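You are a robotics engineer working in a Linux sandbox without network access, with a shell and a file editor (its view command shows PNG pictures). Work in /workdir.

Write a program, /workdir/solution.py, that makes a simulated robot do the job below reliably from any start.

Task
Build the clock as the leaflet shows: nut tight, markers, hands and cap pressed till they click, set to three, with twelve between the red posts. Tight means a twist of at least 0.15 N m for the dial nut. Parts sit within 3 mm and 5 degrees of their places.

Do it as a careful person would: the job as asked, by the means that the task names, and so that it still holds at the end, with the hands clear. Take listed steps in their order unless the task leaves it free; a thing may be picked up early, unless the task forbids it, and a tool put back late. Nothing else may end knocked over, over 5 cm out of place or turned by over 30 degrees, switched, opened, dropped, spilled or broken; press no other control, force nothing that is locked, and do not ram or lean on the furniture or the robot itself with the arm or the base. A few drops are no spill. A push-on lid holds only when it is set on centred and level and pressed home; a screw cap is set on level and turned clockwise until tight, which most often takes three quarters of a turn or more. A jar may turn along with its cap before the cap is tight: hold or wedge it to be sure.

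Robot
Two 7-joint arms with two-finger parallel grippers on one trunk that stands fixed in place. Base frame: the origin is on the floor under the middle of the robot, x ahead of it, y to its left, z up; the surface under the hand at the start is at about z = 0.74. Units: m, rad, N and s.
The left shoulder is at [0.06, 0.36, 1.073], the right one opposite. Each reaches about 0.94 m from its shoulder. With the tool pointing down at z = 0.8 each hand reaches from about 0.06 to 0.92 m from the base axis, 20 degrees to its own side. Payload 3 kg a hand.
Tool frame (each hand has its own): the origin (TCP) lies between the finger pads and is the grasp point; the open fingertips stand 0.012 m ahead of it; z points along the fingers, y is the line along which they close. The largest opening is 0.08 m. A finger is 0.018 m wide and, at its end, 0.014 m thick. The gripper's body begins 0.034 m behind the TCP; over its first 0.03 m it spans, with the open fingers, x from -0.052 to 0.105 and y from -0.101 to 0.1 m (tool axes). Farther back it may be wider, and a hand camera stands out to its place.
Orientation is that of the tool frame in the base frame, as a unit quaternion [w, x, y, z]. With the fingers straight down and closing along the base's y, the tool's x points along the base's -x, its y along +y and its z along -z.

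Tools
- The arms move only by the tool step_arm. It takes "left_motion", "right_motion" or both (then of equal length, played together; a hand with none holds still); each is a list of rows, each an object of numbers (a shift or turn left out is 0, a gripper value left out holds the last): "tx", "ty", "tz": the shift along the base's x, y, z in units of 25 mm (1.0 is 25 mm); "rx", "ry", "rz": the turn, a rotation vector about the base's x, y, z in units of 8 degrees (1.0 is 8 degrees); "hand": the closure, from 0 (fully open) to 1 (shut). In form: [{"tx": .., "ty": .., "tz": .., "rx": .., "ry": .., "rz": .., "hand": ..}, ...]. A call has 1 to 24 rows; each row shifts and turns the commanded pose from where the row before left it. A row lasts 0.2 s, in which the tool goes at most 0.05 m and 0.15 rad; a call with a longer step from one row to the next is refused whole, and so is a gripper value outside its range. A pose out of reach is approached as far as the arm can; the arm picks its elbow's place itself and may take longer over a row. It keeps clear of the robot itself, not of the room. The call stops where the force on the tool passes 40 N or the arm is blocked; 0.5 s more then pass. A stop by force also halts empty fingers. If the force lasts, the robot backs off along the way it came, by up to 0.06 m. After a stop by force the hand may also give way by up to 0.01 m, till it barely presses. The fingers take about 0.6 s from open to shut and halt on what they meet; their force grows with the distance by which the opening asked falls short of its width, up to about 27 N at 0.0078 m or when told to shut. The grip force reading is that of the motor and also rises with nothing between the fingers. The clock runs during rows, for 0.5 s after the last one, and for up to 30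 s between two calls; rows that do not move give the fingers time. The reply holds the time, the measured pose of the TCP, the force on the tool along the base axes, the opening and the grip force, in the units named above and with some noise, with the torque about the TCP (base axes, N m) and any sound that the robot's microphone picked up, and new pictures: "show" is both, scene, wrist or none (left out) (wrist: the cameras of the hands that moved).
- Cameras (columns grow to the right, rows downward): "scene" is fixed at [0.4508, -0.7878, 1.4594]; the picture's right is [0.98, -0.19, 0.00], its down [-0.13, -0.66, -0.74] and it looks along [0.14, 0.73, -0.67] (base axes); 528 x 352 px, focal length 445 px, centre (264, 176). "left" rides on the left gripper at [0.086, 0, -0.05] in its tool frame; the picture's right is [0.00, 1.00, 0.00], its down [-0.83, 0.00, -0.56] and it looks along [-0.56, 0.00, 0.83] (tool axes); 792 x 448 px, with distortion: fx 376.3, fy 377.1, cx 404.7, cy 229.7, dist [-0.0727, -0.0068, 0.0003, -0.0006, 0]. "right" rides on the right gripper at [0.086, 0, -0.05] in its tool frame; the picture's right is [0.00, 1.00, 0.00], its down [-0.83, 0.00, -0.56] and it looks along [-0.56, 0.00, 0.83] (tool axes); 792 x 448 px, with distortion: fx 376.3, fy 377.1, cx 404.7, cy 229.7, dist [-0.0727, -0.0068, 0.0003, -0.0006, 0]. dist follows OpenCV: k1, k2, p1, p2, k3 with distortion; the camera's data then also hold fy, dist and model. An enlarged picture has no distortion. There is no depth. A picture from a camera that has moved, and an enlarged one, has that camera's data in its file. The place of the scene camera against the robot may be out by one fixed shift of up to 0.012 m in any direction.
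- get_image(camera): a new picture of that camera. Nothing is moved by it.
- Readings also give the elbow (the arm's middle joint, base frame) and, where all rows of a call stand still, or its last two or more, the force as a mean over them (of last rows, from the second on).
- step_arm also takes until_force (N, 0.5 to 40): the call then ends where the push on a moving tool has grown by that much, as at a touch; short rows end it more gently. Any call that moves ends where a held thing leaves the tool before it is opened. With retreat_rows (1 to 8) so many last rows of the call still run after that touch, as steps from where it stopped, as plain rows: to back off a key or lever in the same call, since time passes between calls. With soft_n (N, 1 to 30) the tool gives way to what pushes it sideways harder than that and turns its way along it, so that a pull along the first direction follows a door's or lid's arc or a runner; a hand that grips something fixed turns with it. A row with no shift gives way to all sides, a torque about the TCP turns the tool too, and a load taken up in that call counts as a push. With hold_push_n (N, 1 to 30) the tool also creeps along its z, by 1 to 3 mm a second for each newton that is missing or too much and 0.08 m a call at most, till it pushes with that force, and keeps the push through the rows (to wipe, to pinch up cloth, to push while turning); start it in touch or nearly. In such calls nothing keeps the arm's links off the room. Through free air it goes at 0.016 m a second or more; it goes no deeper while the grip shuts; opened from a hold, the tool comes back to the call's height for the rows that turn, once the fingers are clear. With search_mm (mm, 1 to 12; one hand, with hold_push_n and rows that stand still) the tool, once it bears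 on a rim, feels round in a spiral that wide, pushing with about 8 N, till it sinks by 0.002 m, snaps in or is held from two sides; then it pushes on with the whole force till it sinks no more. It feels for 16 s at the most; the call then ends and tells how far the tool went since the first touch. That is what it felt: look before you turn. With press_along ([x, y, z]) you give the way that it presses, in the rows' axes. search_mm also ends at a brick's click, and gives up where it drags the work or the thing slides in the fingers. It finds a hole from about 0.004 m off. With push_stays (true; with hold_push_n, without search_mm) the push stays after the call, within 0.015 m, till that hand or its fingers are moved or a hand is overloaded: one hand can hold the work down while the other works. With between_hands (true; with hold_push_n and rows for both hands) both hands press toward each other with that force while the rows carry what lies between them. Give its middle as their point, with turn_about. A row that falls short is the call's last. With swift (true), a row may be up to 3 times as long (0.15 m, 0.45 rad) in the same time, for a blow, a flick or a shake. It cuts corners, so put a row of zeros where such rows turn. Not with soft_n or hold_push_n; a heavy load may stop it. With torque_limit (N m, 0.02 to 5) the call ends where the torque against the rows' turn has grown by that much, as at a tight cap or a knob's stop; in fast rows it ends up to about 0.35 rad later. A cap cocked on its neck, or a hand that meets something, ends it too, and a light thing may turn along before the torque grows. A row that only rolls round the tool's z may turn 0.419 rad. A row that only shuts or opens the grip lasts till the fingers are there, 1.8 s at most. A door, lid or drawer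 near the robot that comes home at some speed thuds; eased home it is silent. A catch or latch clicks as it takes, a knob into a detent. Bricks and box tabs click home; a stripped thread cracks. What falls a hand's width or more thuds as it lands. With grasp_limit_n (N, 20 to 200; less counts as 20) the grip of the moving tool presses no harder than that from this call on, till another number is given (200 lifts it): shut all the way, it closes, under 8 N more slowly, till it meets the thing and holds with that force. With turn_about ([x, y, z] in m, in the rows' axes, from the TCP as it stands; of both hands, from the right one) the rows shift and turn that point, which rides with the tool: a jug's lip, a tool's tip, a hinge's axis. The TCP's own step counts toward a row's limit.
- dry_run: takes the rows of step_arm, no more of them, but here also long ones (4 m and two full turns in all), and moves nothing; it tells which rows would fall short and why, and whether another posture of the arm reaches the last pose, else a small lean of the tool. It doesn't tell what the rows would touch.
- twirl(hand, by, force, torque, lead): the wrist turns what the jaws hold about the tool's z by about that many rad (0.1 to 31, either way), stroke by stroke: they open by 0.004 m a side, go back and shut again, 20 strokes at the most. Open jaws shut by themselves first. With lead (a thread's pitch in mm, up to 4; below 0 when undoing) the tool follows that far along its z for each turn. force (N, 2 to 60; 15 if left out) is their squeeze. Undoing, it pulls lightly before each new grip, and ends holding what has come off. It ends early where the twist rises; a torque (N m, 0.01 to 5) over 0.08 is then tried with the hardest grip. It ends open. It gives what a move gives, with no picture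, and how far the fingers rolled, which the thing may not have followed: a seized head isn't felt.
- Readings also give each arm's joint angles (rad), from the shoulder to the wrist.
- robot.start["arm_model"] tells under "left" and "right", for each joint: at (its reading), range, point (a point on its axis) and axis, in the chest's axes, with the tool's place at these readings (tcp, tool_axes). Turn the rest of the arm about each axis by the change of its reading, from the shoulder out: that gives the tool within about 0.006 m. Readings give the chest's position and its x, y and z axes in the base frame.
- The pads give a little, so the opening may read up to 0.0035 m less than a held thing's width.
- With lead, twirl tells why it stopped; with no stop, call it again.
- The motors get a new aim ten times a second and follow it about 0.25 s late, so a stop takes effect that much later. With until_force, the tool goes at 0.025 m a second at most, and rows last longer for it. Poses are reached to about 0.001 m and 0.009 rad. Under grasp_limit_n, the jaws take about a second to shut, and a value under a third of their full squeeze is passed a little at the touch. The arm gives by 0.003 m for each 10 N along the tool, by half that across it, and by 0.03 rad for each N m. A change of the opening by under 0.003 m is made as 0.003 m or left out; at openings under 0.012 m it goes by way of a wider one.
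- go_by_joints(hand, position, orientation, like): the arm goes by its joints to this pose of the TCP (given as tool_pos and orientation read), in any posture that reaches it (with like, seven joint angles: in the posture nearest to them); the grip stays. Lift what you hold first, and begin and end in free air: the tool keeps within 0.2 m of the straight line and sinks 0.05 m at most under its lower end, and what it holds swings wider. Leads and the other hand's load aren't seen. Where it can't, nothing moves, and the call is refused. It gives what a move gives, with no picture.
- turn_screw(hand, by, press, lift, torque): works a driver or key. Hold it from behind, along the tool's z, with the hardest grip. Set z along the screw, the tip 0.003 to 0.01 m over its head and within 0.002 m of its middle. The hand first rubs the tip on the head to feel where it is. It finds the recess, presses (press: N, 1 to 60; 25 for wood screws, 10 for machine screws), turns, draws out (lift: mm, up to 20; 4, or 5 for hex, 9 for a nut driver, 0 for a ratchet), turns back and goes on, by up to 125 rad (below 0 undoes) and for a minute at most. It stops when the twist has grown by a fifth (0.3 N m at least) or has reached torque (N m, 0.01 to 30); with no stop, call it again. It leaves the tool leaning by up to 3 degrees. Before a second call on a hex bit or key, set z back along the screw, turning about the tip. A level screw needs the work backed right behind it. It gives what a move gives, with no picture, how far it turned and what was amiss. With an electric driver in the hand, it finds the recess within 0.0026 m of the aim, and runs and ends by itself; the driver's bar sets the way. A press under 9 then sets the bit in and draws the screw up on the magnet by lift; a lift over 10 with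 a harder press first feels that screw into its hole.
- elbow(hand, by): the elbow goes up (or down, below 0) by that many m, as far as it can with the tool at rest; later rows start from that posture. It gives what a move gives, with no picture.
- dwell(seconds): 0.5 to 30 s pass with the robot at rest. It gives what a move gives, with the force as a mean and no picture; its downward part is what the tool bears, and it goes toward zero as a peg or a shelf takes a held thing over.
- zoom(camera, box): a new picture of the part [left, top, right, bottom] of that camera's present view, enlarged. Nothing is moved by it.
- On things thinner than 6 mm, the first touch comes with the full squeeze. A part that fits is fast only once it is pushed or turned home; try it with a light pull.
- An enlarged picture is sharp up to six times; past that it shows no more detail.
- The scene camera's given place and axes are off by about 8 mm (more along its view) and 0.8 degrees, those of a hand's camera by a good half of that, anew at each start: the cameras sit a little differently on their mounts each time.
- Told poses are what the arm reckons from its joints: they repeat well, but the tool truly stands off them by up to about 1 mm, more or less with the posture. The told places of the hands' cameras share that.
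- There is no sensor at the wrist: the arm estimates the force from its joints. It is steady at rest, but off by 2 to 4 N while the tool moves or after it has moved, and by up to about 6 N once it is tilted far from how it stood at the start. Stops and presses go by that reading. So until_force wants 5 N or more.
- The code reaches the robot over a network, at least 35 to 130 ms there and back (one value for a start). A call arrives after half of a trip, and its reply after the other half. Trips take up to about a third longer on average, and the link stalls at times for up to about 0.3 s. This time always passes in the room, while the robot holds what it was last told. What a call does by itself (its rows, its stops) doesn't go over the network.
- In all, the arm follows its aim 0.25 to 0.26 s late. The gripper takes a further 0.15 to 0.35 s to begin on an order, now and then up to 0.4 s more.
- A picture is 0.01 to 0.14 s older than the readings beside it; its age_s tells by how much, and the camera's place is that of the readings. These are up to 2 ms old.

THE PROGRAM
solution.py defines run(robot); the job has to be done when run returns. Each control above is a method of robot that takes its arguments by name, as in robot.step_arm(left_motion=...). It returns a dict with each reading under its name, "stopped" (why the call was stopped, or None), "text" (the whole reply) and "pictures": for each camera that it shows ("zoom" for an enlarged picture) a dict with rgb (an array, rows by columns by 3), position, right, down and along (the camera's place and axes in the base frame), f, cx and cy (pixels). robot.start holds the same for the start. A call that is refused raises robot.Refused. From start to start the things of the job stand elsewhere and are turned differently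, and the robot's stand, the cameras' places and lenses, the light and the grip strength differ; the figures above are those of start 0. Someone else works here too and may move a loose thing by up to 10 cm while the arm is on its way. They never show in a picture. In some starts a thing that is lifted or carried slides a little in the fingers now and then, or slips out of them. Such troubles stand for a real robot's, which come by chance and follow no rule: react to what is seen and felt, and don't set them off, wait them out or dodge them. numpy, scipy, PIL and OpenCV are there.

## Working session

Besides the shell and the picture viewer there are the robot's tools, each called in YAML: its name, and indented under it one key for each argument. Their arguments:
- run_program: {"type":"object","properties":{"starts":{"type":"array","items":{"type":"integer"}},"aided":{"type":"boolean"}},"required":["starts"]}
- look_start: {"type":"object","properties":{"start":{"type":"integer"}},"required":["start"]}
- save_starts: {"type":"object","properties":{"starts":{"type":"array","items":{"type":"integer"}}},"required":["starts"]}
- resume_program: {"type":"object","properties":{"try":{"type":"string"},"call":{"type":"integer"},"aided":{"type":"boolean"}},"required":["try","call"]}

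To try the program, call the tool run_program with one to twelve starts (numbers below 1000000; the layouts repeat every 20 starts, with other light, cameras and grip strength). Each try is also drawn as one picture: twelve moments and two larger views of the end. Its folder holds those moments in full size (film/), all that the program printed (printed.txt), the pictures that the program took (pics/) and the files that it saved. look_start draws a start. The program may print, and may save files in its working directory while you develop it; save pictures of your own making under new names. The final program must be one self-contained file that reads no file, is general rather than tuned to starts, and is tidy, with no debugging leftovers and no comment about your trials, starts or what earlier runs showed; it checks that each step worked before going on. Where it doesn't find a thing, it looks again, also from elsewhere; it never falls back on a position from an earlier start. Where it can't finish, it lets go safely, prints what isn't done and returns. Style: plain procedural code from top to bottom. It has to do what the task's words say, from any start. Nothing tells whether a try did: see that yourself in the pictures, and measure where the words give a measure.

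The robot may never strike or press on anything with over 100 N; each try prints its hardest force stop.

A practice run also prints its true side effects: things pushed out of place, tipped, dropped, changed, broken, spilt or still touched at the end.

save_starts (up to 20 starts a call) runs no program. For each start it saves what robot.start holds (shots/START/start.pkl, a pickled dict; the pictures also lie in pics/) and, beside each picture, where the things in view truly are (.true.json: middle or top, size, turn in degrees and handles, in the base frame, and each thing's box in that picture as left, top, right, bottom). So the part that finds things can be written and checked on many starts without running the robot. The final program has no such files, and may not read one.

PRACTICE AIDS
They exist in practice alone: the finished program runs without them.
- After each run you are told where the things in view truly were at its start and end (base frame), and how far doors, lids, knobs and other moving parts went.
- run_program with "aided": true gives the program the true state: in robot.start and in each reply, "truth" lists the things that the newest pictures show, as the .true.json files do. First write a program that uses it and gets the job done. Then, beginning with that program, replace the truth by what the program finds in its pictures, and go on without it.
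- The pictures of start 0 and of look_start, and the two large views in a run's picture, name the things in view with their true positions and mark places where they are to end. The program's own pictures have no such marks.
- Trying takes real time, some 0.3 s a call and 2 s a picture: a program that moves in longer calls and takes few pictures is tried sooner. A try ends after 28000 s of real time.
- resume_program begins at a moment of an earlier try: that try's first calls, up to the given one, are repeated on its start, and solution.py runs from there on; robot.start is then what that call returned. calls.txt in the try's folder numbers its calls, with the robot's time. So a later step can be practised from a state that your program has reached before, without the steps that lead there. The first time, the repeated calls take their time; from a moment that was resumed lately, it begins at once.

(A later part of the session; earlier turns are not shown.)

run_program:
  starts: [0]

```text
start 0: the program ran to its end; ended at 99 s after 111 calls; force stops 0; side effects: none; picture: runs/004_start0/film.png
truly, at the start (base frame, m): clock cradle middle [0.66, -0.115, 0.772], turned -81.0 degrees; clock movement middle [0.485, -0.291, 0.779], turned 26.0 degrees; rubber washer middle [0.664, 0.209, 0.758], turned -87.0 degrees; poured panel middle [0.685, -0.371, 0.792], turned -92.0 degrees; brass washer middle [0.667, 0.155, 0.757], turned -87.0 degrees; dial nut middle [0.67, 0.1, 0.753], turned -87.0 degrees; large marker middle [0.51, 0.201, 0.761], turned -87.0 degrees; small marker middle [0.554, 0.203, 0.761], turned -87.0 degrees; small marker middle [0.556, 0.157, 0.761], turned -87.0 degrees; large marker middle [0.512, 0.155,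 0.761], turned -87.0 degrees; small marker middle [0.558, 0.111, 0.761], turned -87.0 degrees; small marker middle [0.561, 0.065, 0.761], turned -87.0 degrees; large marker middle [0.514, 0.109, 0.761], turned -87.0 degrees; small marker middle [0.597, 0.205, 0.761], turned -87.0 degrees; small marker middle [0.6, 0.159, 0.761], turned -87.0 degrees; large marker middle [0.517, 0.063, 0.761], turned -87.0 degrees
truly, at the end (base frame, m): clock cradle middle [0.66, -0.115, 0.772], turned -81.0 degrees; clock movement middle [0.485, -0.291, 0.779], turned 26.0 degrees; rubber washer middle [0.664, 0.209, 0.758], turned -87.0 degrees; poured panel middle [0.685, -0.371, 0.792], turned -92.0 degrees; brass washer middle [0.667, 0.155, 0.757], turned -87.0 degrees; dial nut middle [0.67, 0.1, 0.753], turned -87.0 degrees; large marker middle [0.51, 0.201, 0.761], turned -87.0 degrees; small marker middle [0.554, 0.203, 0.761], turned -87.0 degrees; small marker middle [0.556, 0.157, 0.761], turned -87.0 degrees; large marker middle [0.512, 0.155, 0.761], turned -87.0 degrees; small marker middle [0.558, 0.111, 0.761], turned -87.0 degrees; small marker middle [0.561, 0.065, 0.761], turned -87.0 degrees; large marker middle [0.514, 0.109, 0.761], turned -87.0 degrees; small marker middle [0.597, 0.205, 0.761], turned -87.0 degrees; small marker middle [0.6, 0.159, 0.761], turned -87.0 degrees; large marker middle [0.517, 0.063, 0.761], turned -87.0 degrees
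q [-0.635, 0.644, 0.29, 1.792, 0.197, 0.871, -2.094]
move right [ 0.66 -0.5   0.95] err mm [-0.4 -0.3 -0.1] rot [-0.   -0.16  0.16] t 50.5 F [-1.3, 1.1, 0.2] q [-0.417, 0.342, 0.199, 1.944, -0.086, 0.86, -1.749]
move right [ 0.6552 -0.0848  0.938 ] err mm [ 0.39  0.66 -0.03] rot [-0.04  0.13 -0.04] t 53.2 F [0.3, -0.7, -1.6] q [0.344, 0.611, 0.271, 1.56, -0.651, 1.304, -0.862]
move right [ 0.6713 -0.186   0.9563] err mm [ 0.15  0.43 -0.28] rot [-0.16 -0.01  0.49] t 56.0 F [0.3, 1.2, 0.5] q [-0.082, 0.412, 0.396, 1.85, -0.201, 0.918, -1.332]
move right [ 0.6761 -0.1125  0.9401] err mm [ 0.71 -0.05 -0.18] rot [ 0.18 -0.31 -0.34] t 60.5 F [0.0, 0.5, -0.8] q [0.253, 0.794, 0.155, 1.182, -0.012, 1.59, 0.237]
move right [ 0.559 -0.131  0.941] err mm [-0.45 -0.3   0.56] rot [-0.04 -0.25 -0.37] t 63.3 F [0.8, 0.7, -0.2] q [0.283, 0.124, 0.15, 2.335, -0.141, 0.518, 0.396]
move right [ 0.5  -0.1   0.95] err mm [-0.3 -0.2 -1.3] rot [0.   0.16 0.16] t 67.4 F [0.4, 1.1, -0.8] q [0.234, 0.068, 0.3, 2.334, -0.028, 0.747, -1.021]
move left [0.5  0.15 1.  ] err mm [-0.5  0.2  1.2] rot [-0.18 -0.17 -0.19] t 70.8 F [-0.2, 0.5, -0.6] q [0.794, -0.126, -0.531, 2.484, 1.031, 0.84, -2.065]
move right [ 0.5  -0.1   0.95] err mm [0.1 0.  0.2] rot [ 0.23  0.   -0.11] t 74.1 F [-0.9, 1.2, -0.2] q [0.288, 0.065, 0.244, 2.334, -0.019, 0.745, 0.548]
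move right [ 0.5  -0.35  1.05] err mm [-0.1  0.6  0.8] rot [-0.11  0.11  0.11] t 79.2 F [-0.2, 0.5, -0.3] q [0.059, -0.298, -0.033, 2.449, -0.014, 0.993, 0.033]
move left [0.62   0.1681 0.8917] err mm [ 0.   -0.08  0.48] rot [0.24 0.08 0.08] t 81.2 F [-0.7, -0.1, 2.2] q [0.906, 0.449, -0.593, 2.047, 0.356, 0.75, -1.477]
move left [0.62   0.1088 0.8955] err mm [-0.3   0.26 -0.17] rot [-0.09 -0.17  0.38] t 84.1 F [-0.9, 1.2, 2.2] q [1.129, 0.654, -0.702, 1.791, 0.028, 1.038, -1.087]
move left [0.6266 0.1234 0.8968] err mm [ 0.55 -0.85 -0.1 ] rot [ 0.07  0.3  -0.02] t 87.5 F [1.0, 0.9, 1.1] q [1.018, 0.735, -0.726, 1.628, 0.332, 1.286, -0.583]
move left [0.6412 0.13   0.8955] err mm [-0.46 -0.3  -0.37] rot [-0.09 -0.18  0.14] t 90.5 F [0.0, 1.0, -1.4] q [0.895, 0.843, -0.764, 1.464, 0.627, 1.522, 0.007]
move left [0.5264 0.13   0.8969] err mm [-0.07  0.3   0.17] rot [-0.03  0.18  0.23] t 93.8 F [0.4, 2.3, -1.2] q [1.66, 0.372, -1.1, 2.456, 0.562, 0.342, 0.113]
move left [0.6127 0.1173 0.8963] err mm [-0.09 -0.33 -0.83] rot [ 0.12  0.13 -0.14] t 97.6 F [-0.2, 1.1, 0.2] q [1.248, 0.667, -0.969, 1.934, 0.859, 1.026, 0.88]
wall 59.832374811172485
```

```bash
cd /workdir; ls runs/004*; grep -E "wall|STOP" runs/004*/printed.txt
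```

```text
calls.txt
film
film.png
log.pkl
pics
printed.txt
solution.py
wall 12.275616645812988
wall 59.832374811172485
```

```bash
cd /workdir; cat > dev/util.py <<'EOF'
import pickle, numpy as np, cv2
from scipy.spatial.transform import Rotation as Rot
from PIL import Image, ImageDraw
def mont(ims,cols,out='tmp/a.png',sc=1,labels=None):
    w=int(max(i.shape[1] for i in ims)*sc); h=int(max(i.shape[0] for i in ims)*sc)
    im=Image.new('RGB',(w*cols,h*((len(ims)+cols-1)//cols)))
    for k,i in enumerate(ims):
        j=Image.fromarray(i).convert('RGB').resize((int(i.shape[1]*sc),int(i.shape[0]*sc)),Image.LANCZOS)
        ImageDraw.Draw(j).text((3,3),str(labels[k] if labels else k),fill=(255,255,0))
        im.paste(j,((k%cols)*w,(k//cols)*h))
    im.save(out)
EOF
cd /workdir; python3 -c "
import sys; sys.path.insert(0,'dev')
from util import *
L=pickle.load(open('runs/004_start0/log.pkl','rb'))
print([(i,l[1]) for i,l in enumerate(L)])
I=[i for i,l in enumerate(L) if l[1] in('hand','fingers','block')]+[0]
mont([L[i][2]['rgb'] for i in I],2,labels=I)
"
```

```text
[(0, 'panel'), (1, 'panel'), (2, 'panel'), (3, 'panel'), (4, 'panel'), (5, 'panel'), (6, 'panel'), (7, 'panel'), (8, 'mov'), (9, 'hour'), (10, 'mov'), (11, 'hour'), (12, 'mov'), (13, 'hour'), (14, 'mov'), (15, 'hour'), (16, 'block'), (17, 'cradle'), (18, 'pocket'), (19, 'post'), (20, 'cradle'), (21, 'pocket'), (22, 'post'), (23, 'cradle'), (24, 'pocket'), (25, 'post'), (26, 'cradle'), (27, 'pocket'), (28, 'post'), (29, 'hand'), (30, 'hand'), (31, 'hand'), (32, 'hand'), (33, 'fingers'), (34, 'fingers'), (35, 'tray'), (36, 'washers'), (37, 'nut'), (38, 'minute'), (39, 'markers'), (40, 'tray'), (41, 'washers'), (42, 'nut'), (43, 'minute'), (44, 'markers'), (45, 'tray'), (46, 'tray'), (47, 'washers'), (48, 'nut'),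 (49, 'minute'), (50, 'markers'), (51, 'tray'), (52, 'washers'), (53, 'nut'), (54, 'minute'), (55, 'markers'), (56, 'tray')]
```

View /workdir/tmp/a.png

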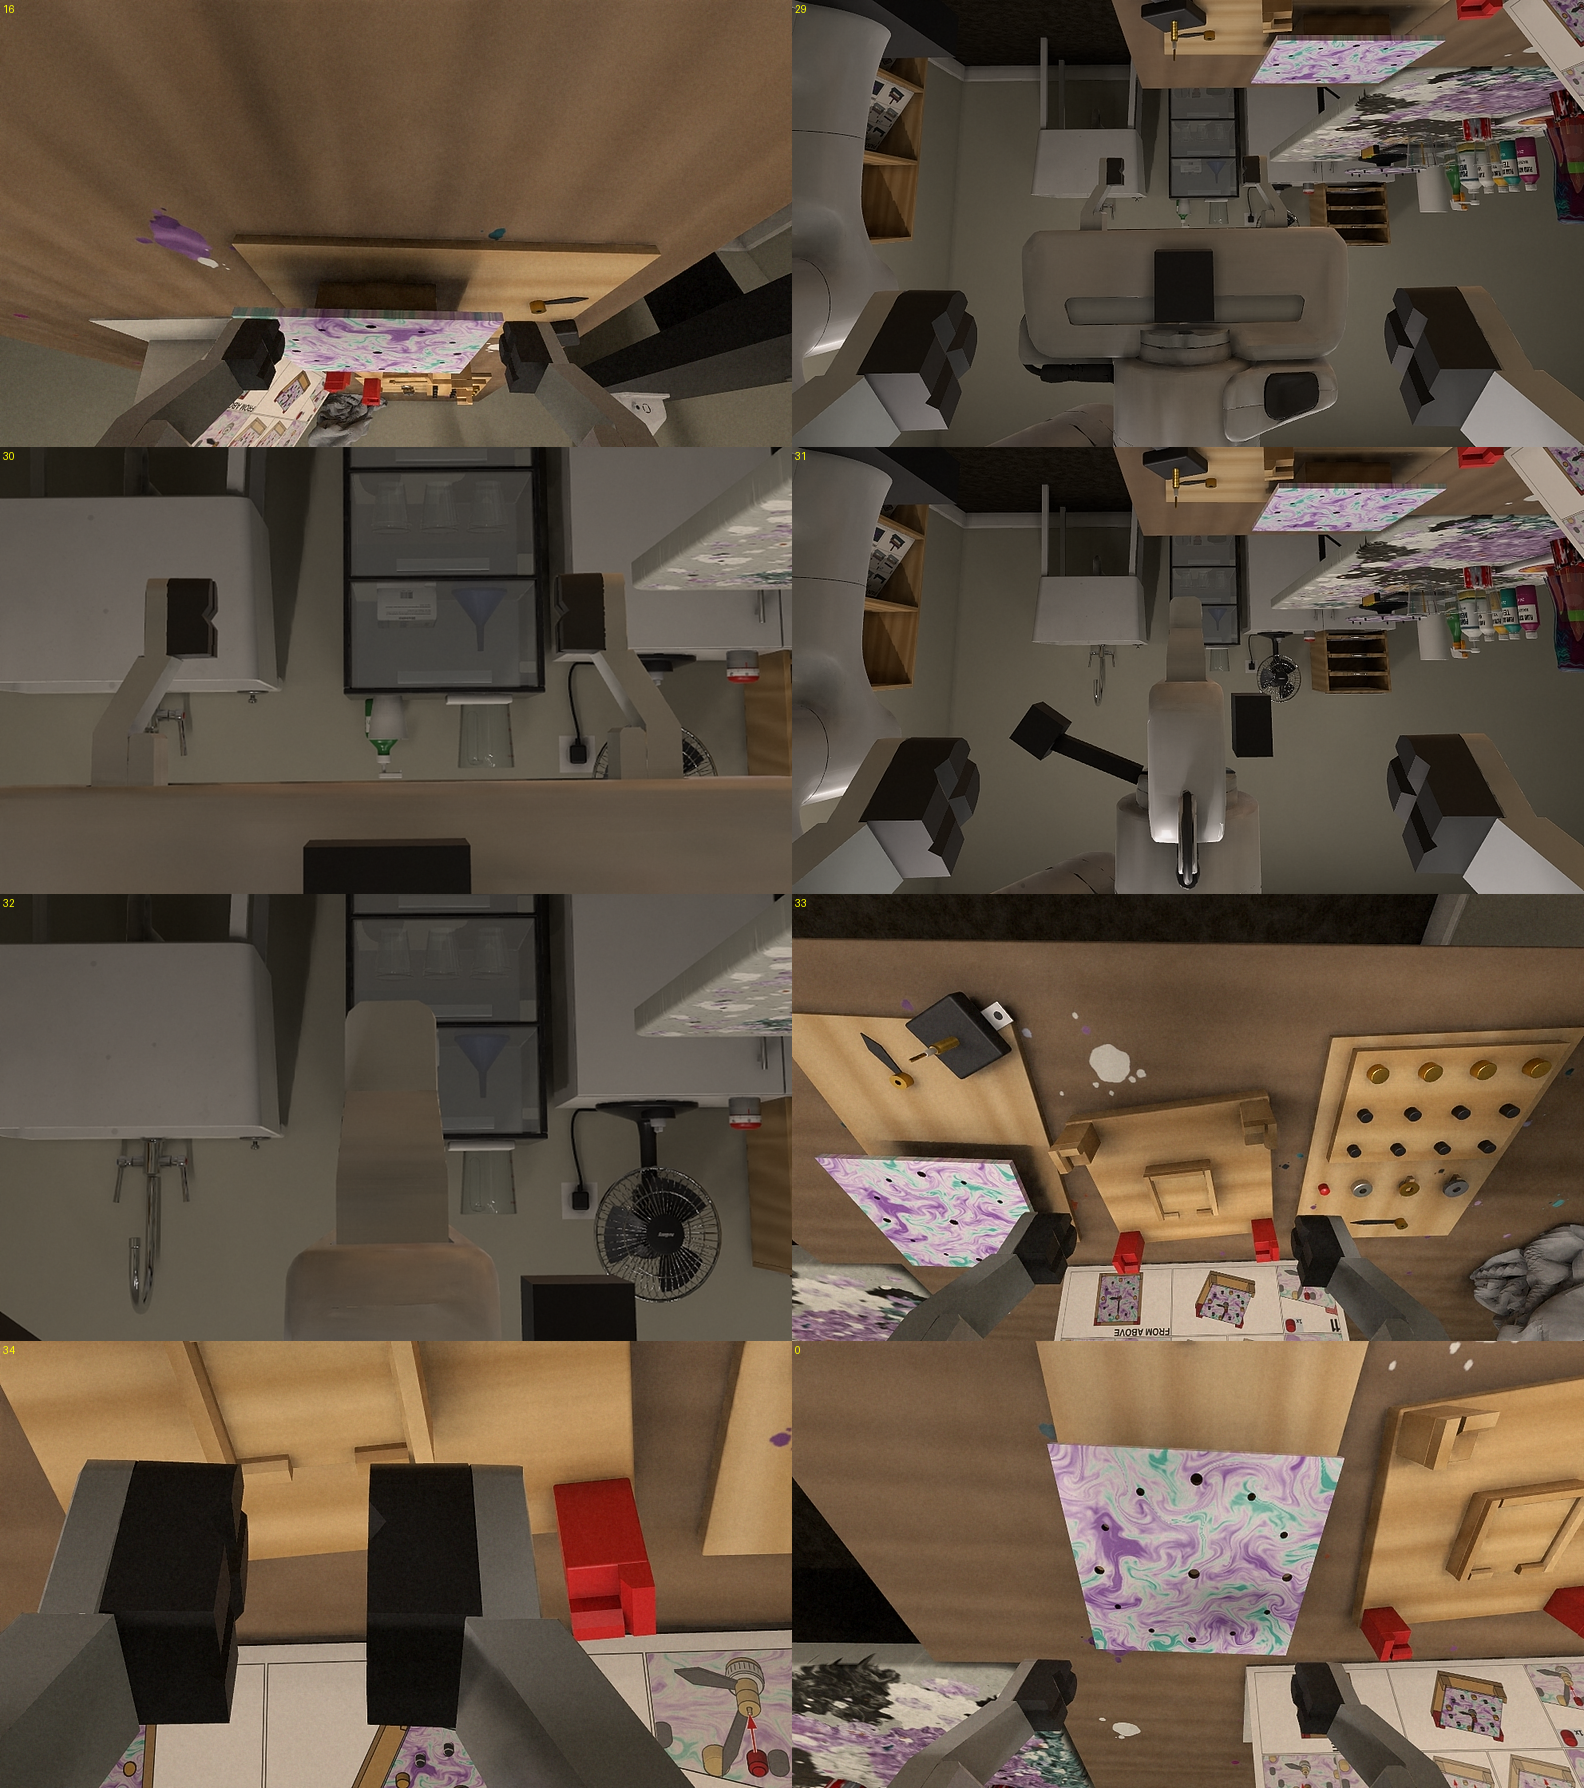

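```bash
cd /workdir; cat > dev/ba.py <<'EOF'
import sys; sys.path.insert(0,'dev')
from util import *
from scipy.optimize import least_squares
from scipy.sparse import lil_matrix
def camof(p): return np.array(p['position']),np.array([p['right'],p['down'],p['along']]).T
def feats(p):
    g=cv2.cvtColor(p['rgb'],cv2.COLOR_RGB2GRAY)
    k,d=cv2.SIFT_create(3000,contrastThreshold=0.015).detectAndCompute(g,None)
    return np.array([q.pt for q in k]),d
def rays(p,uv):
    c,R=camof(p)
    return np.c_[(uv[:,0]-p['cx'])/p['f'],(uv[:,1]-p['cy'])/p['f'],np.ones(len(uv))]@R.T
def ortho(p,c0,z,half,res,cam=None):
    n=int(2*half/res)
    xs=c0[0]+(np.arange(n)-(n-1)/2)*res; ys=c0[1]+(np.arange(n)-(n-1)/2)*res
    X,Y=np.meshgrid(xs,ys,indexing='ij')
    c,R=cam or camof(p)
    q=(np.stack([X,Y,np.full_like(X,z)],-1)-c)@R
    u=(p['cx']+p['f']*q[...,0]/q[...,2]).astype('f4'); v=(p['cy']+p['f']*q[...,1]/q[...,2]).astype('f4')
    return cv2.remap(p['rgb'],u,v,cv2.INTER_CUBIC),u,v
if __name__=='__main__':
    L=pickle.load(open('runs/004_start0/log.pkl','rb'))
    for l in L[:3]: print({k:v for k,v in l[2].items() if k!='rgb'})
    P=[l[2] for l in L[:8]]
    O=[ortho(p,(0.685,-0.371),0.795,0.11,0.0005) for p in P]
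    mont([o[0] for o in O],4,sc=0.9)
EOF
python3 dev/ba.py
```

```text
{'position': array([ 0.5603, -0.3716,  0.9774]), 'right': array([ 0.0013,  1.    , -0.0028]), 'down': array([8.261e-01, 5.000e-04, 5.636e-01]), 'along': array([ 0.5636, -0.0032, -0.8261]), 'f': 292.8, 'cx': 412.8, 'cy': 232.8, 'age_s': 0.027}
{'position': array([ 0.6525, -0.3711,  0.9929]), 'right': array([ 0.0032,  1.    , -0.0022]), 'down': array([ 0.9872, -0.0028,  0.1596]), 'along': array([ 0.1596, -0.0027, -0.9872]), 'f': 292.8, 'cx': 412.8, 'cy': 232.8, 'age_s': 0.023}
{'position': array([ 0.6594, -0.329 ,  0.9895]), 'right': array([0.8642, 0.5031, 0.0058]), 'down': array([ 0.486 , -0.8376,  0.2496]), 'along': array([ 0.1304, -0.2129, -0.9683]), 'f': 292.8, 'cx': 412.8, 'cy': 232.8, 'age_s': 0.041}
```

View /workdir/tmp/a.png

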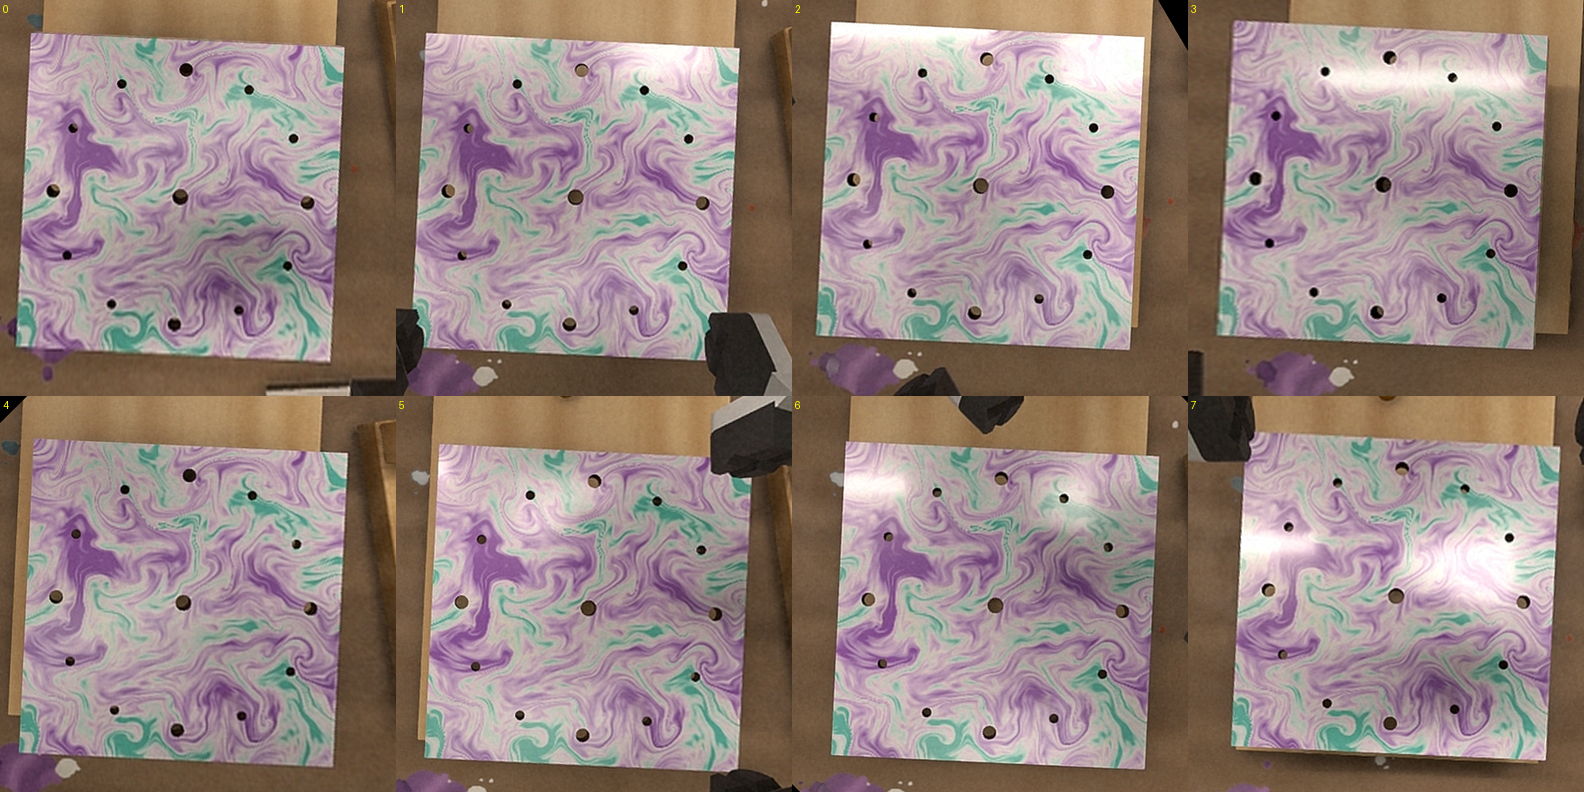

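```bash
cd /workdir; cat > dev/geo.py <<'EOF'
import sys; sys.path.insert(0,'dev')
from util import *
from scipy.optimize import least_squares
from scipy.ndimage import map_coordinates
def T(R=np.eye(3),p=(0,0,0)):
    M=np.eye(4); M[:3,:3]=R; M[:3,3]=p; return M
def exp6(x): return T(Rot.from_rotvec(x[3:6]).as_matrix(),x[:3])
def log6(M): return np.r_[M[:3,3],Rot.from_matrix(M[:3,:3]).as_rotvec()]
def ap(M,X): return np.asarray(X)@M[:3,:3].T+M[:3,3]
def rz(a): return Rot.from_euler('z',a).as_matrix()
def told(p):
    R=np.array([p['right'],p['down'],p['along']]).T
    return T(Rot.from_matrix(R).as_matrix(),p['position'])
def proj(p,C,X):
    q=(np.asarray(X)-C[:3,3])@C[:3,:3]
    return q[...,:2]/q[...,2:]*p['f']+[p['cx'],p['cy']]
def hit(p,C,uv,z):
    d=np.concatenate([(np.atleast_2d(uv)-[p['cx'],p['cy']])/p['f'],np.ones((len(np.atleast_2d(uv)),1))],1)@C[:3,:3].T
    return C[:3,3]+d*((z-C[2,3])/d[:,2:])
def ortho(p,C,F,half,res):
    n=int(2*half/res)|1
    s=(np.arange(n)-n//2)*res
    X,Y=np.meshgrid(s,s,indexing='ij')
    uv=proj(p,C,ap(F,np.stack([X,Y,0*X],-1))).astype('f4')
    return cv2.remap(p['rgb'],uv[...,0],uv[...,1],cv2.INTER_CUBIC)
def edges(p,C,X,Nn,reach,sign=1):
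    uv=proj(p,C,X); 
    t=proj(p,C,X+1e-4*np.cross([0,0,1],Nn))-uv; n=np.c_[t[:,1],-t[:,0]]; n/=np.linalg.norm(n,axis=1)[:,None]
    n*=np.sign(((proj(p,C,X+1e-4*Nn)-uv)*n).sum(1))[:,None]
    s=np.arange(-reach-1,reach+1.01,0.25)
    q=(uv[:,None]+s[None,:,None]*n[:,None]).astype('f4')
    g=cv2.GaussianBlur(p['rgb'].astype('f4').max(2),(0,0),0.6)
    prof=map_coordinates(g,[q[...,1],q[...,0]],order=3,mode='nearest')
    d=sign*(prof[:,4:]-prof[:,:-4]); s=s[2:-2]
    k=np.clip(d.argmax(1),1,len(s)-2); i=np.arange(len(k))
    a,b,c=d[i,k-1],d[i,k],d[i,k+1]
    off=s[k]+0.25*np.clip(0.5*(a-c)/(a-2*b+c-1e-9),-1,1)
    return uv+off[:,None]*n,n,b
if __name__=='__main__':
    L=pickle.load(open('runs/004_start0/log.pkl','rb'))
    F=T(rz(np.radians(-2)),(0.685,-0.371,0.795))
    a=np.arange(12)*np.pi/6; U=np.r_[np.c_[np.cos(a),np.sin(a),0*a],[[0,0,0]]]
    kind=np.r_[np.where(np.arange(12)%3,1,0),2]
    b=np.arange(24)*np.pi/12; N=np.c_[np.cos(b),np.sin(b),0*b]
    res=[]
    for l in L[:8]:
        p=l[2]; C=told(p)
        o=ortho(p,C,F,0.1,0.0005); m=(o.max(2)<125).astype('u1')
        n,lab,st,ce=cv2.connectedComponentsWithStats(m)
        xy=np.array([(c-200)[::-1]*0.0005 for c,s in zip(ce,st) if 40<s[4]<400])
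        d=xy[np.linalg.norm(xy,axis=1).argmin()]
        idx=[np.linalg.norm(xy-d-u[:2]*0.0705,axis=1).argmin() for u in U]
        uv=proj(p,C,ap(F,np.c_[xy[idx],np.zeros(13)]))
        x=least_squares(lambda x:(proj(p,C@exp6(x),ap(F,U*0.0705))-uv).ravel(),np.zeros(6),loss='soft_l1').x
        x=np.r_[x,0.0035,0.0025,0.0043]
        def mod(x): return ap(F,(U[:,None]*0.0705+N[None]*x[6:][kind][:,None,None]).reshape(-1,3))
        for it in range(3):
            e,n,w=edges(p,C@exp6(x),mod(x),np.tile(N,(13,1))@F[:3,:3].T,2)
            r=least_squares(lambda x:((proj(p,C@exp6(x),mod(x))-e)*n).sum(1),x,loss='soft_l1',f_scale=0.3,x_scale='jac'); x=r.x
        print(np.round(x*1000,2),r.fun.std().round(2))
        res.append((C,C@exp6(x)))
        # outline
        s=np.linspace(-.07,.07,20); out=[]
        for k in range(4):
            Rk=rz(k*np.pi/2); X=ap(F,np.c_[s*0+0.088,s,s*0]@Rk.T); nn=np.tile(F[:3,:3]@Rk[:,0],(20,1))
            e,n,w=edges(p,C@exp6(x),X,nn,4,-1); out.append(np.median((hit(p,C@exp6(x),e,0.795)-F[:3,3])@nn[0]))
        print('   ',np.round(np.array(out)*1000,2))
    pickle.dump(res,open('tmp/res.pkl','wb'))
EOF
python3 dev/geo.py
```

```text
[  8.59   0.38   1.04   0.22   5.47 -10.08   3.65   2.51   4.29] 0.31
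    [87.01 86.99 86.88 86.91]
[  8.97   0.59   0.55   1.71   5.99 -12.18   3.76   2.56   4.38] 0.34
    [87.   87.01 86.93 87.01]
[  7.66  -0.48   0.02   3.39   3.34 -12.26   3.72   2.51   4.36] 0.46
    [87.   90.55 86.96 86.97]
[  6.68  -0.72   0.22   2.68   2.79 -12.42   3.64   2.5    4.28] 0.18
    [87.05 86.9  86.91 86.93]
[  8.01   1.57   1.88  -1.53   5.34 -11.2    3.69   2.54   4.32] 0.22
    [86.98 86.99 86.91 86.91]
[  6.87   2.35   1.04  -2.52   5.19 -11.7    3.76   2.58   4.36] 0.27
    [86.94 86.94 86.97 86.87]
[  6.33   1.75   0.52  -2.6    1.65 -11.94   3.75   2.58   4.34] 0.1
    [86.98 87.01 87.01 87.02]
[  5.58   0.77   1.41  -1.32   0.15 -12.39   3.73   2.53   4.36] 0.36
    [86.94 86.97 86.88 87.05]
```

```bash
cd /workdir; sed -i 's/0\.0705/0.073/g; s/s\*0+0.088/s*0+0.09/' dev/geo.py; python3 dev/geo.py | head -4; cat > dev/t1.py <<'EOF'
from geo import *
res=pickle.load(open('tmp/res.pkl','rb'))
L=pickle.load(open('runs/004_start0/log.pkl','rb'))
F=T(rz(np.radians(-2)),(0.685,-0.371,0.795))
def tool(l):
    h=l[0]; q=l[3][h+'_orientation']; return T(Rot.from_quat([q[1],q[2],q[3],q[0]]).as_matrix(),l[3][h+'_tool_pos'])
def f(x,show=False):
    X=exp6(x[:6]); G=F@exp6(x[6:12])@np.linalg.inv(F)
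    out=[]
    for (C,Ct),l in zip(res,L):
        A=C@X; B=G@Ct
        E=np.linalg.inv(F)@A@np.linalg.inv(B)@F
        e=log6(E); out.append(np.r_[e[:3]*1000,e[3:]*300])
        if show: print(np.round(log6(E)*1000,2), np.round(log6(np.linalg.inv(tool(l))@C)*1000,1))
    return np.concatenate(out)
x=least_squares(f,np.zeros(12)).x; print(np.round(x*1000,2)); f(x,True)
EOF
PYTHONPATH=dev python3 dev/t1.py
```

```text
[  8.85   0.38  -6.76   0.22   5.47 -10.08   3.78   2.59   4.44] 0.31
    [90.12 90.08 89.98 90.02]
[  9.27   0.6   -6.54   1.71   5.99 -12.18   3.89   2.65   4.54] 0.34
    [90.09 90.07 90.   90.08]Traceback (most recent call last):
  File "/workdir/dev/t1.py", line 1, in <module>
    from geo import *
  File "/workdir/dev/geo.py", line 2, in <module>
    from util import *
  File "/workdir/dev/util.py", line 1, in <module>
    import pickle, numpy as np, cv2
ModuleNotFoundError: No module named 'cv2'
```

```bash
cd /workdir; python3 dev/geo.py >/dev/null; python3 dev/t1.py
```

```text
[  7.36   0.69  -6.6   -0.02   2.86 -11.02   0.43  -2.14   0.09  -2.72
  -1.26  -1.09]
[0.03 0.07 0.01 0.03 0.91 0.4 ] [ 8.6600e+01 -9.0000e-01 -5.0300e+01 -4.6800e+02 -4.7000e+02  1.5205e+03]
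[ 0.08 -0.4   0.06 -0.12 -0.58 -0.55] [ 8.6300e+01 -8.0000e-01 -5.0600e+01 -4.6710e+02 -4.6960e+02  1.5211e+03]
[ 0.02  0.16 -0.11 -0.24 -0.44 -0.25] [ 8.5700e+01 -6.0000e-01 -5.0600e+01 -4.6900e+02 -4.6830e+02  1.5214e+03]
[ 0.11 -0.08  0.25  0.04  0.32 -0.03] [ 8.5100e+01 -7.0000e-01 -5.0600e+01 -4.6930e+02 -4.6770e+02  1.5212e+03]
[-0.26  0.09  0.02  0.12  0.68 -0.09] [ 8.7100e+01 -3.0000e-01 -5.0300e+01 -4.6770e+02 -4.6770e+02  1.5191e+03]
[-0.12 -0.13 -0.08  0.32 -0.95 -0.15] [ 8.7200e+01  7.0000e-01 -5.0000e+01 -4.6490e+02 -4.6610e+02  1.5214e+03]
[ 0.05  0.29 -0.17  0.03  0.23  0.26] [ 8.670e+01  9.000e-01 -5.020e+01 -4.659e+02 -4.666e+02  1.521e+03]
[ 0.1   0.    0.01 -0.19 -0.17  0.42] [ 8.5600e+01  1.1000e+00 -5.0800e+01 -4.6610e+02 -4.6610e+02  1.5195e+03]
```

```bash
cd /workdir; cat > dev/t2.py <<'EOF'
from geo import *
L=pickle.load(open('runs/004_start0/log.pkl','rb'))
def tool(l):
    h=l[0]; q=l[3][h+'_orientation']; return T(Rot.from_quat([q[1],q[2],q[3],q[0]]).as_matrix(),l[3][h+'_tool_pos'])
a=np.arctan2(0.564,0.826)
X0=T(np.array([[0,1,0],[-np.cos(a),0,-np.sin(a)],[-np.sin(a),0,np.cos(a)]]).T,(0.086,0,-0.05))
last=None
for l in L:
    t=tool(l); C=told(l[2]); N=t@X0
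    if last is not None and np.allclose(last,t): continue
    last=t
    print(l[0][0],l[1],np.round(t[:3,3],2),'dpos',np.round((C[:3,3]-N[:3,3])*1000,2),'drot',np.round(Rot.from_matrix(C[:3,:3]@N[:3,:3].T).as_rotvec()*1000,1))
EOF
python3 dev/t2.py
```

```text
r panel [ 0.65 -0.37  0.93] dpos [-0.6 -0.9  0.3] drot [-0.9  0.4 -1.3]
r panel [ 0.71 -0.37  0.91] dpos [ 0.01 -0.85  0.67] drot [-1.8  1.3 -1.2]
r panel [ 0.69 -0.38  0.91] dpos [-0.27 -0.7   0.5 ] drot [ 1.   0.2 -1.8]
r panel [ 0.69 -0.33  0.93] dpos [-0.69 -0.9   0.6 ] drot [ 1.1 -1.5 -1.2]
r panel [ 0.67 -0.38  0.93] dpos [-0.5  -0.99  0.54] drot [-1.5  1.3  0.6]
r panel [ 0.69 -0.36  0.91] dpos [-0.66 -1.13  0.37] drot [-4.9 -0.9 -1.1]
r panel [ 0.66 -0.35  0.91] dpos [-0.27 -1.06  0.51] drot [-2.3 -3.3 -0.8]
r panel [ 0.68 -0.37  0.93] dpos [-0.66 -1.08  0.56] drot [-0.1 -4.   0.6]
r mov [ 0.49 -0.28  0.9 ] dpos [-0.36 -1.03  0.67] drot [-3.4 -1.6 -0.2]
r mov [ 0.48 -0.39  0.9 ] dpos [-0.36 -1.18  0.53] drot [-2.9 -2.5 -2.4]
r mov [ 0.51 -0.28  0.9 ] dpos [-0.09 -1.11  0.38] drot [-2.9 -0.2  0.4]
r mov [ 0.46 -0.29  0.9 ] dpos [-0.3 -0.8  0.6] drot [-1.5  1.6 -0.7]
r block [ 0.66 -0.55  0.84] dpos [-0.16 -1.4   0.47] drot [-1.9 -0.6 -0.8]
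r cradle [ 0.66 -0.08  0.94] dpos [-0.31 -1.11  0.46] drot [-2.3 -1.1  0.9]
r cradle [ 0.67 -0.19  0.96] dpos [-0.23 -1.34  0.32] drot [-2.3 -1.5 -1.4]
r cradle [ 0.68 -0.11  0.94] dpos [-0.46 -1.12  0.58] drot [-1.7  0.3 -0.8]
r cradle [ 0.56 -0.13  0.94] dpos [-0.66 -1.01  0.49] drot [-1.4  1.4  0.3]
l hand [0.5  0.15 1.  ] dpos [0.6  1.22 0.86] drot [ 0.4 -2.   0.1]
l hand [0.5  0.15 1.  ] dpos [0.54 1.24 1.14] drot [ 1.4 -0.8 -1.6]
r fingers [ 0.5  -0.1   0.95] dpos [-0.4  -1.37  0.4 ] drot [-2.   1.2  1.2]
r fingers [ 0.5  -0.1   0.95] dpos [-0.5 -1.2  0.5] drot [-1.9  1.3 -0.2]
l tray [0.62 0.17 0.89] dpos [0.7  1.04 1.36] drot [ 2.4 -1.4 -1.2]
l tray [0.62 0.11 0.9 ] dpos [0.4  0.72 1.03] drot [0.7 0.5 0.3]
l tray [0.63 0.12 0.9 ] dpos [0.24 0.91 0.83] drot [ 1.7  0.3 -0.7]
l tray [0.64 0.13 0.9 ] dpos [0.27 0.82 1.12] drot [-1.5  0.5  0.1]
l tray [0.53 0.13 0.9 ] dpos [0.07 0.95 0.67] drot [-0.7  0.3 -2.3]
l tray [0.61 0.12 0.9 ] dpos [0.22 1.09 1.34] drot [-3.6  0.9 -1.3]
```

```bash
cd /workdir; python3 -c "
import sys; sys.path.insert(0,'dev')
from util import *
L=pickle.load(open('runs/004_start0/log.pkl','rb'))
I=[8,10,12,11,19,22,25,28,18,27]
mont([L[i][2]['rgb'] for i in I],2,labels=I)
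I=[36,37,38,39,47,48,52,53,54,55]
mont([L[i][2]['rgb'] for i in I],2,'tmp/b.png',labels=I)
"
```

```text
(no output)
```

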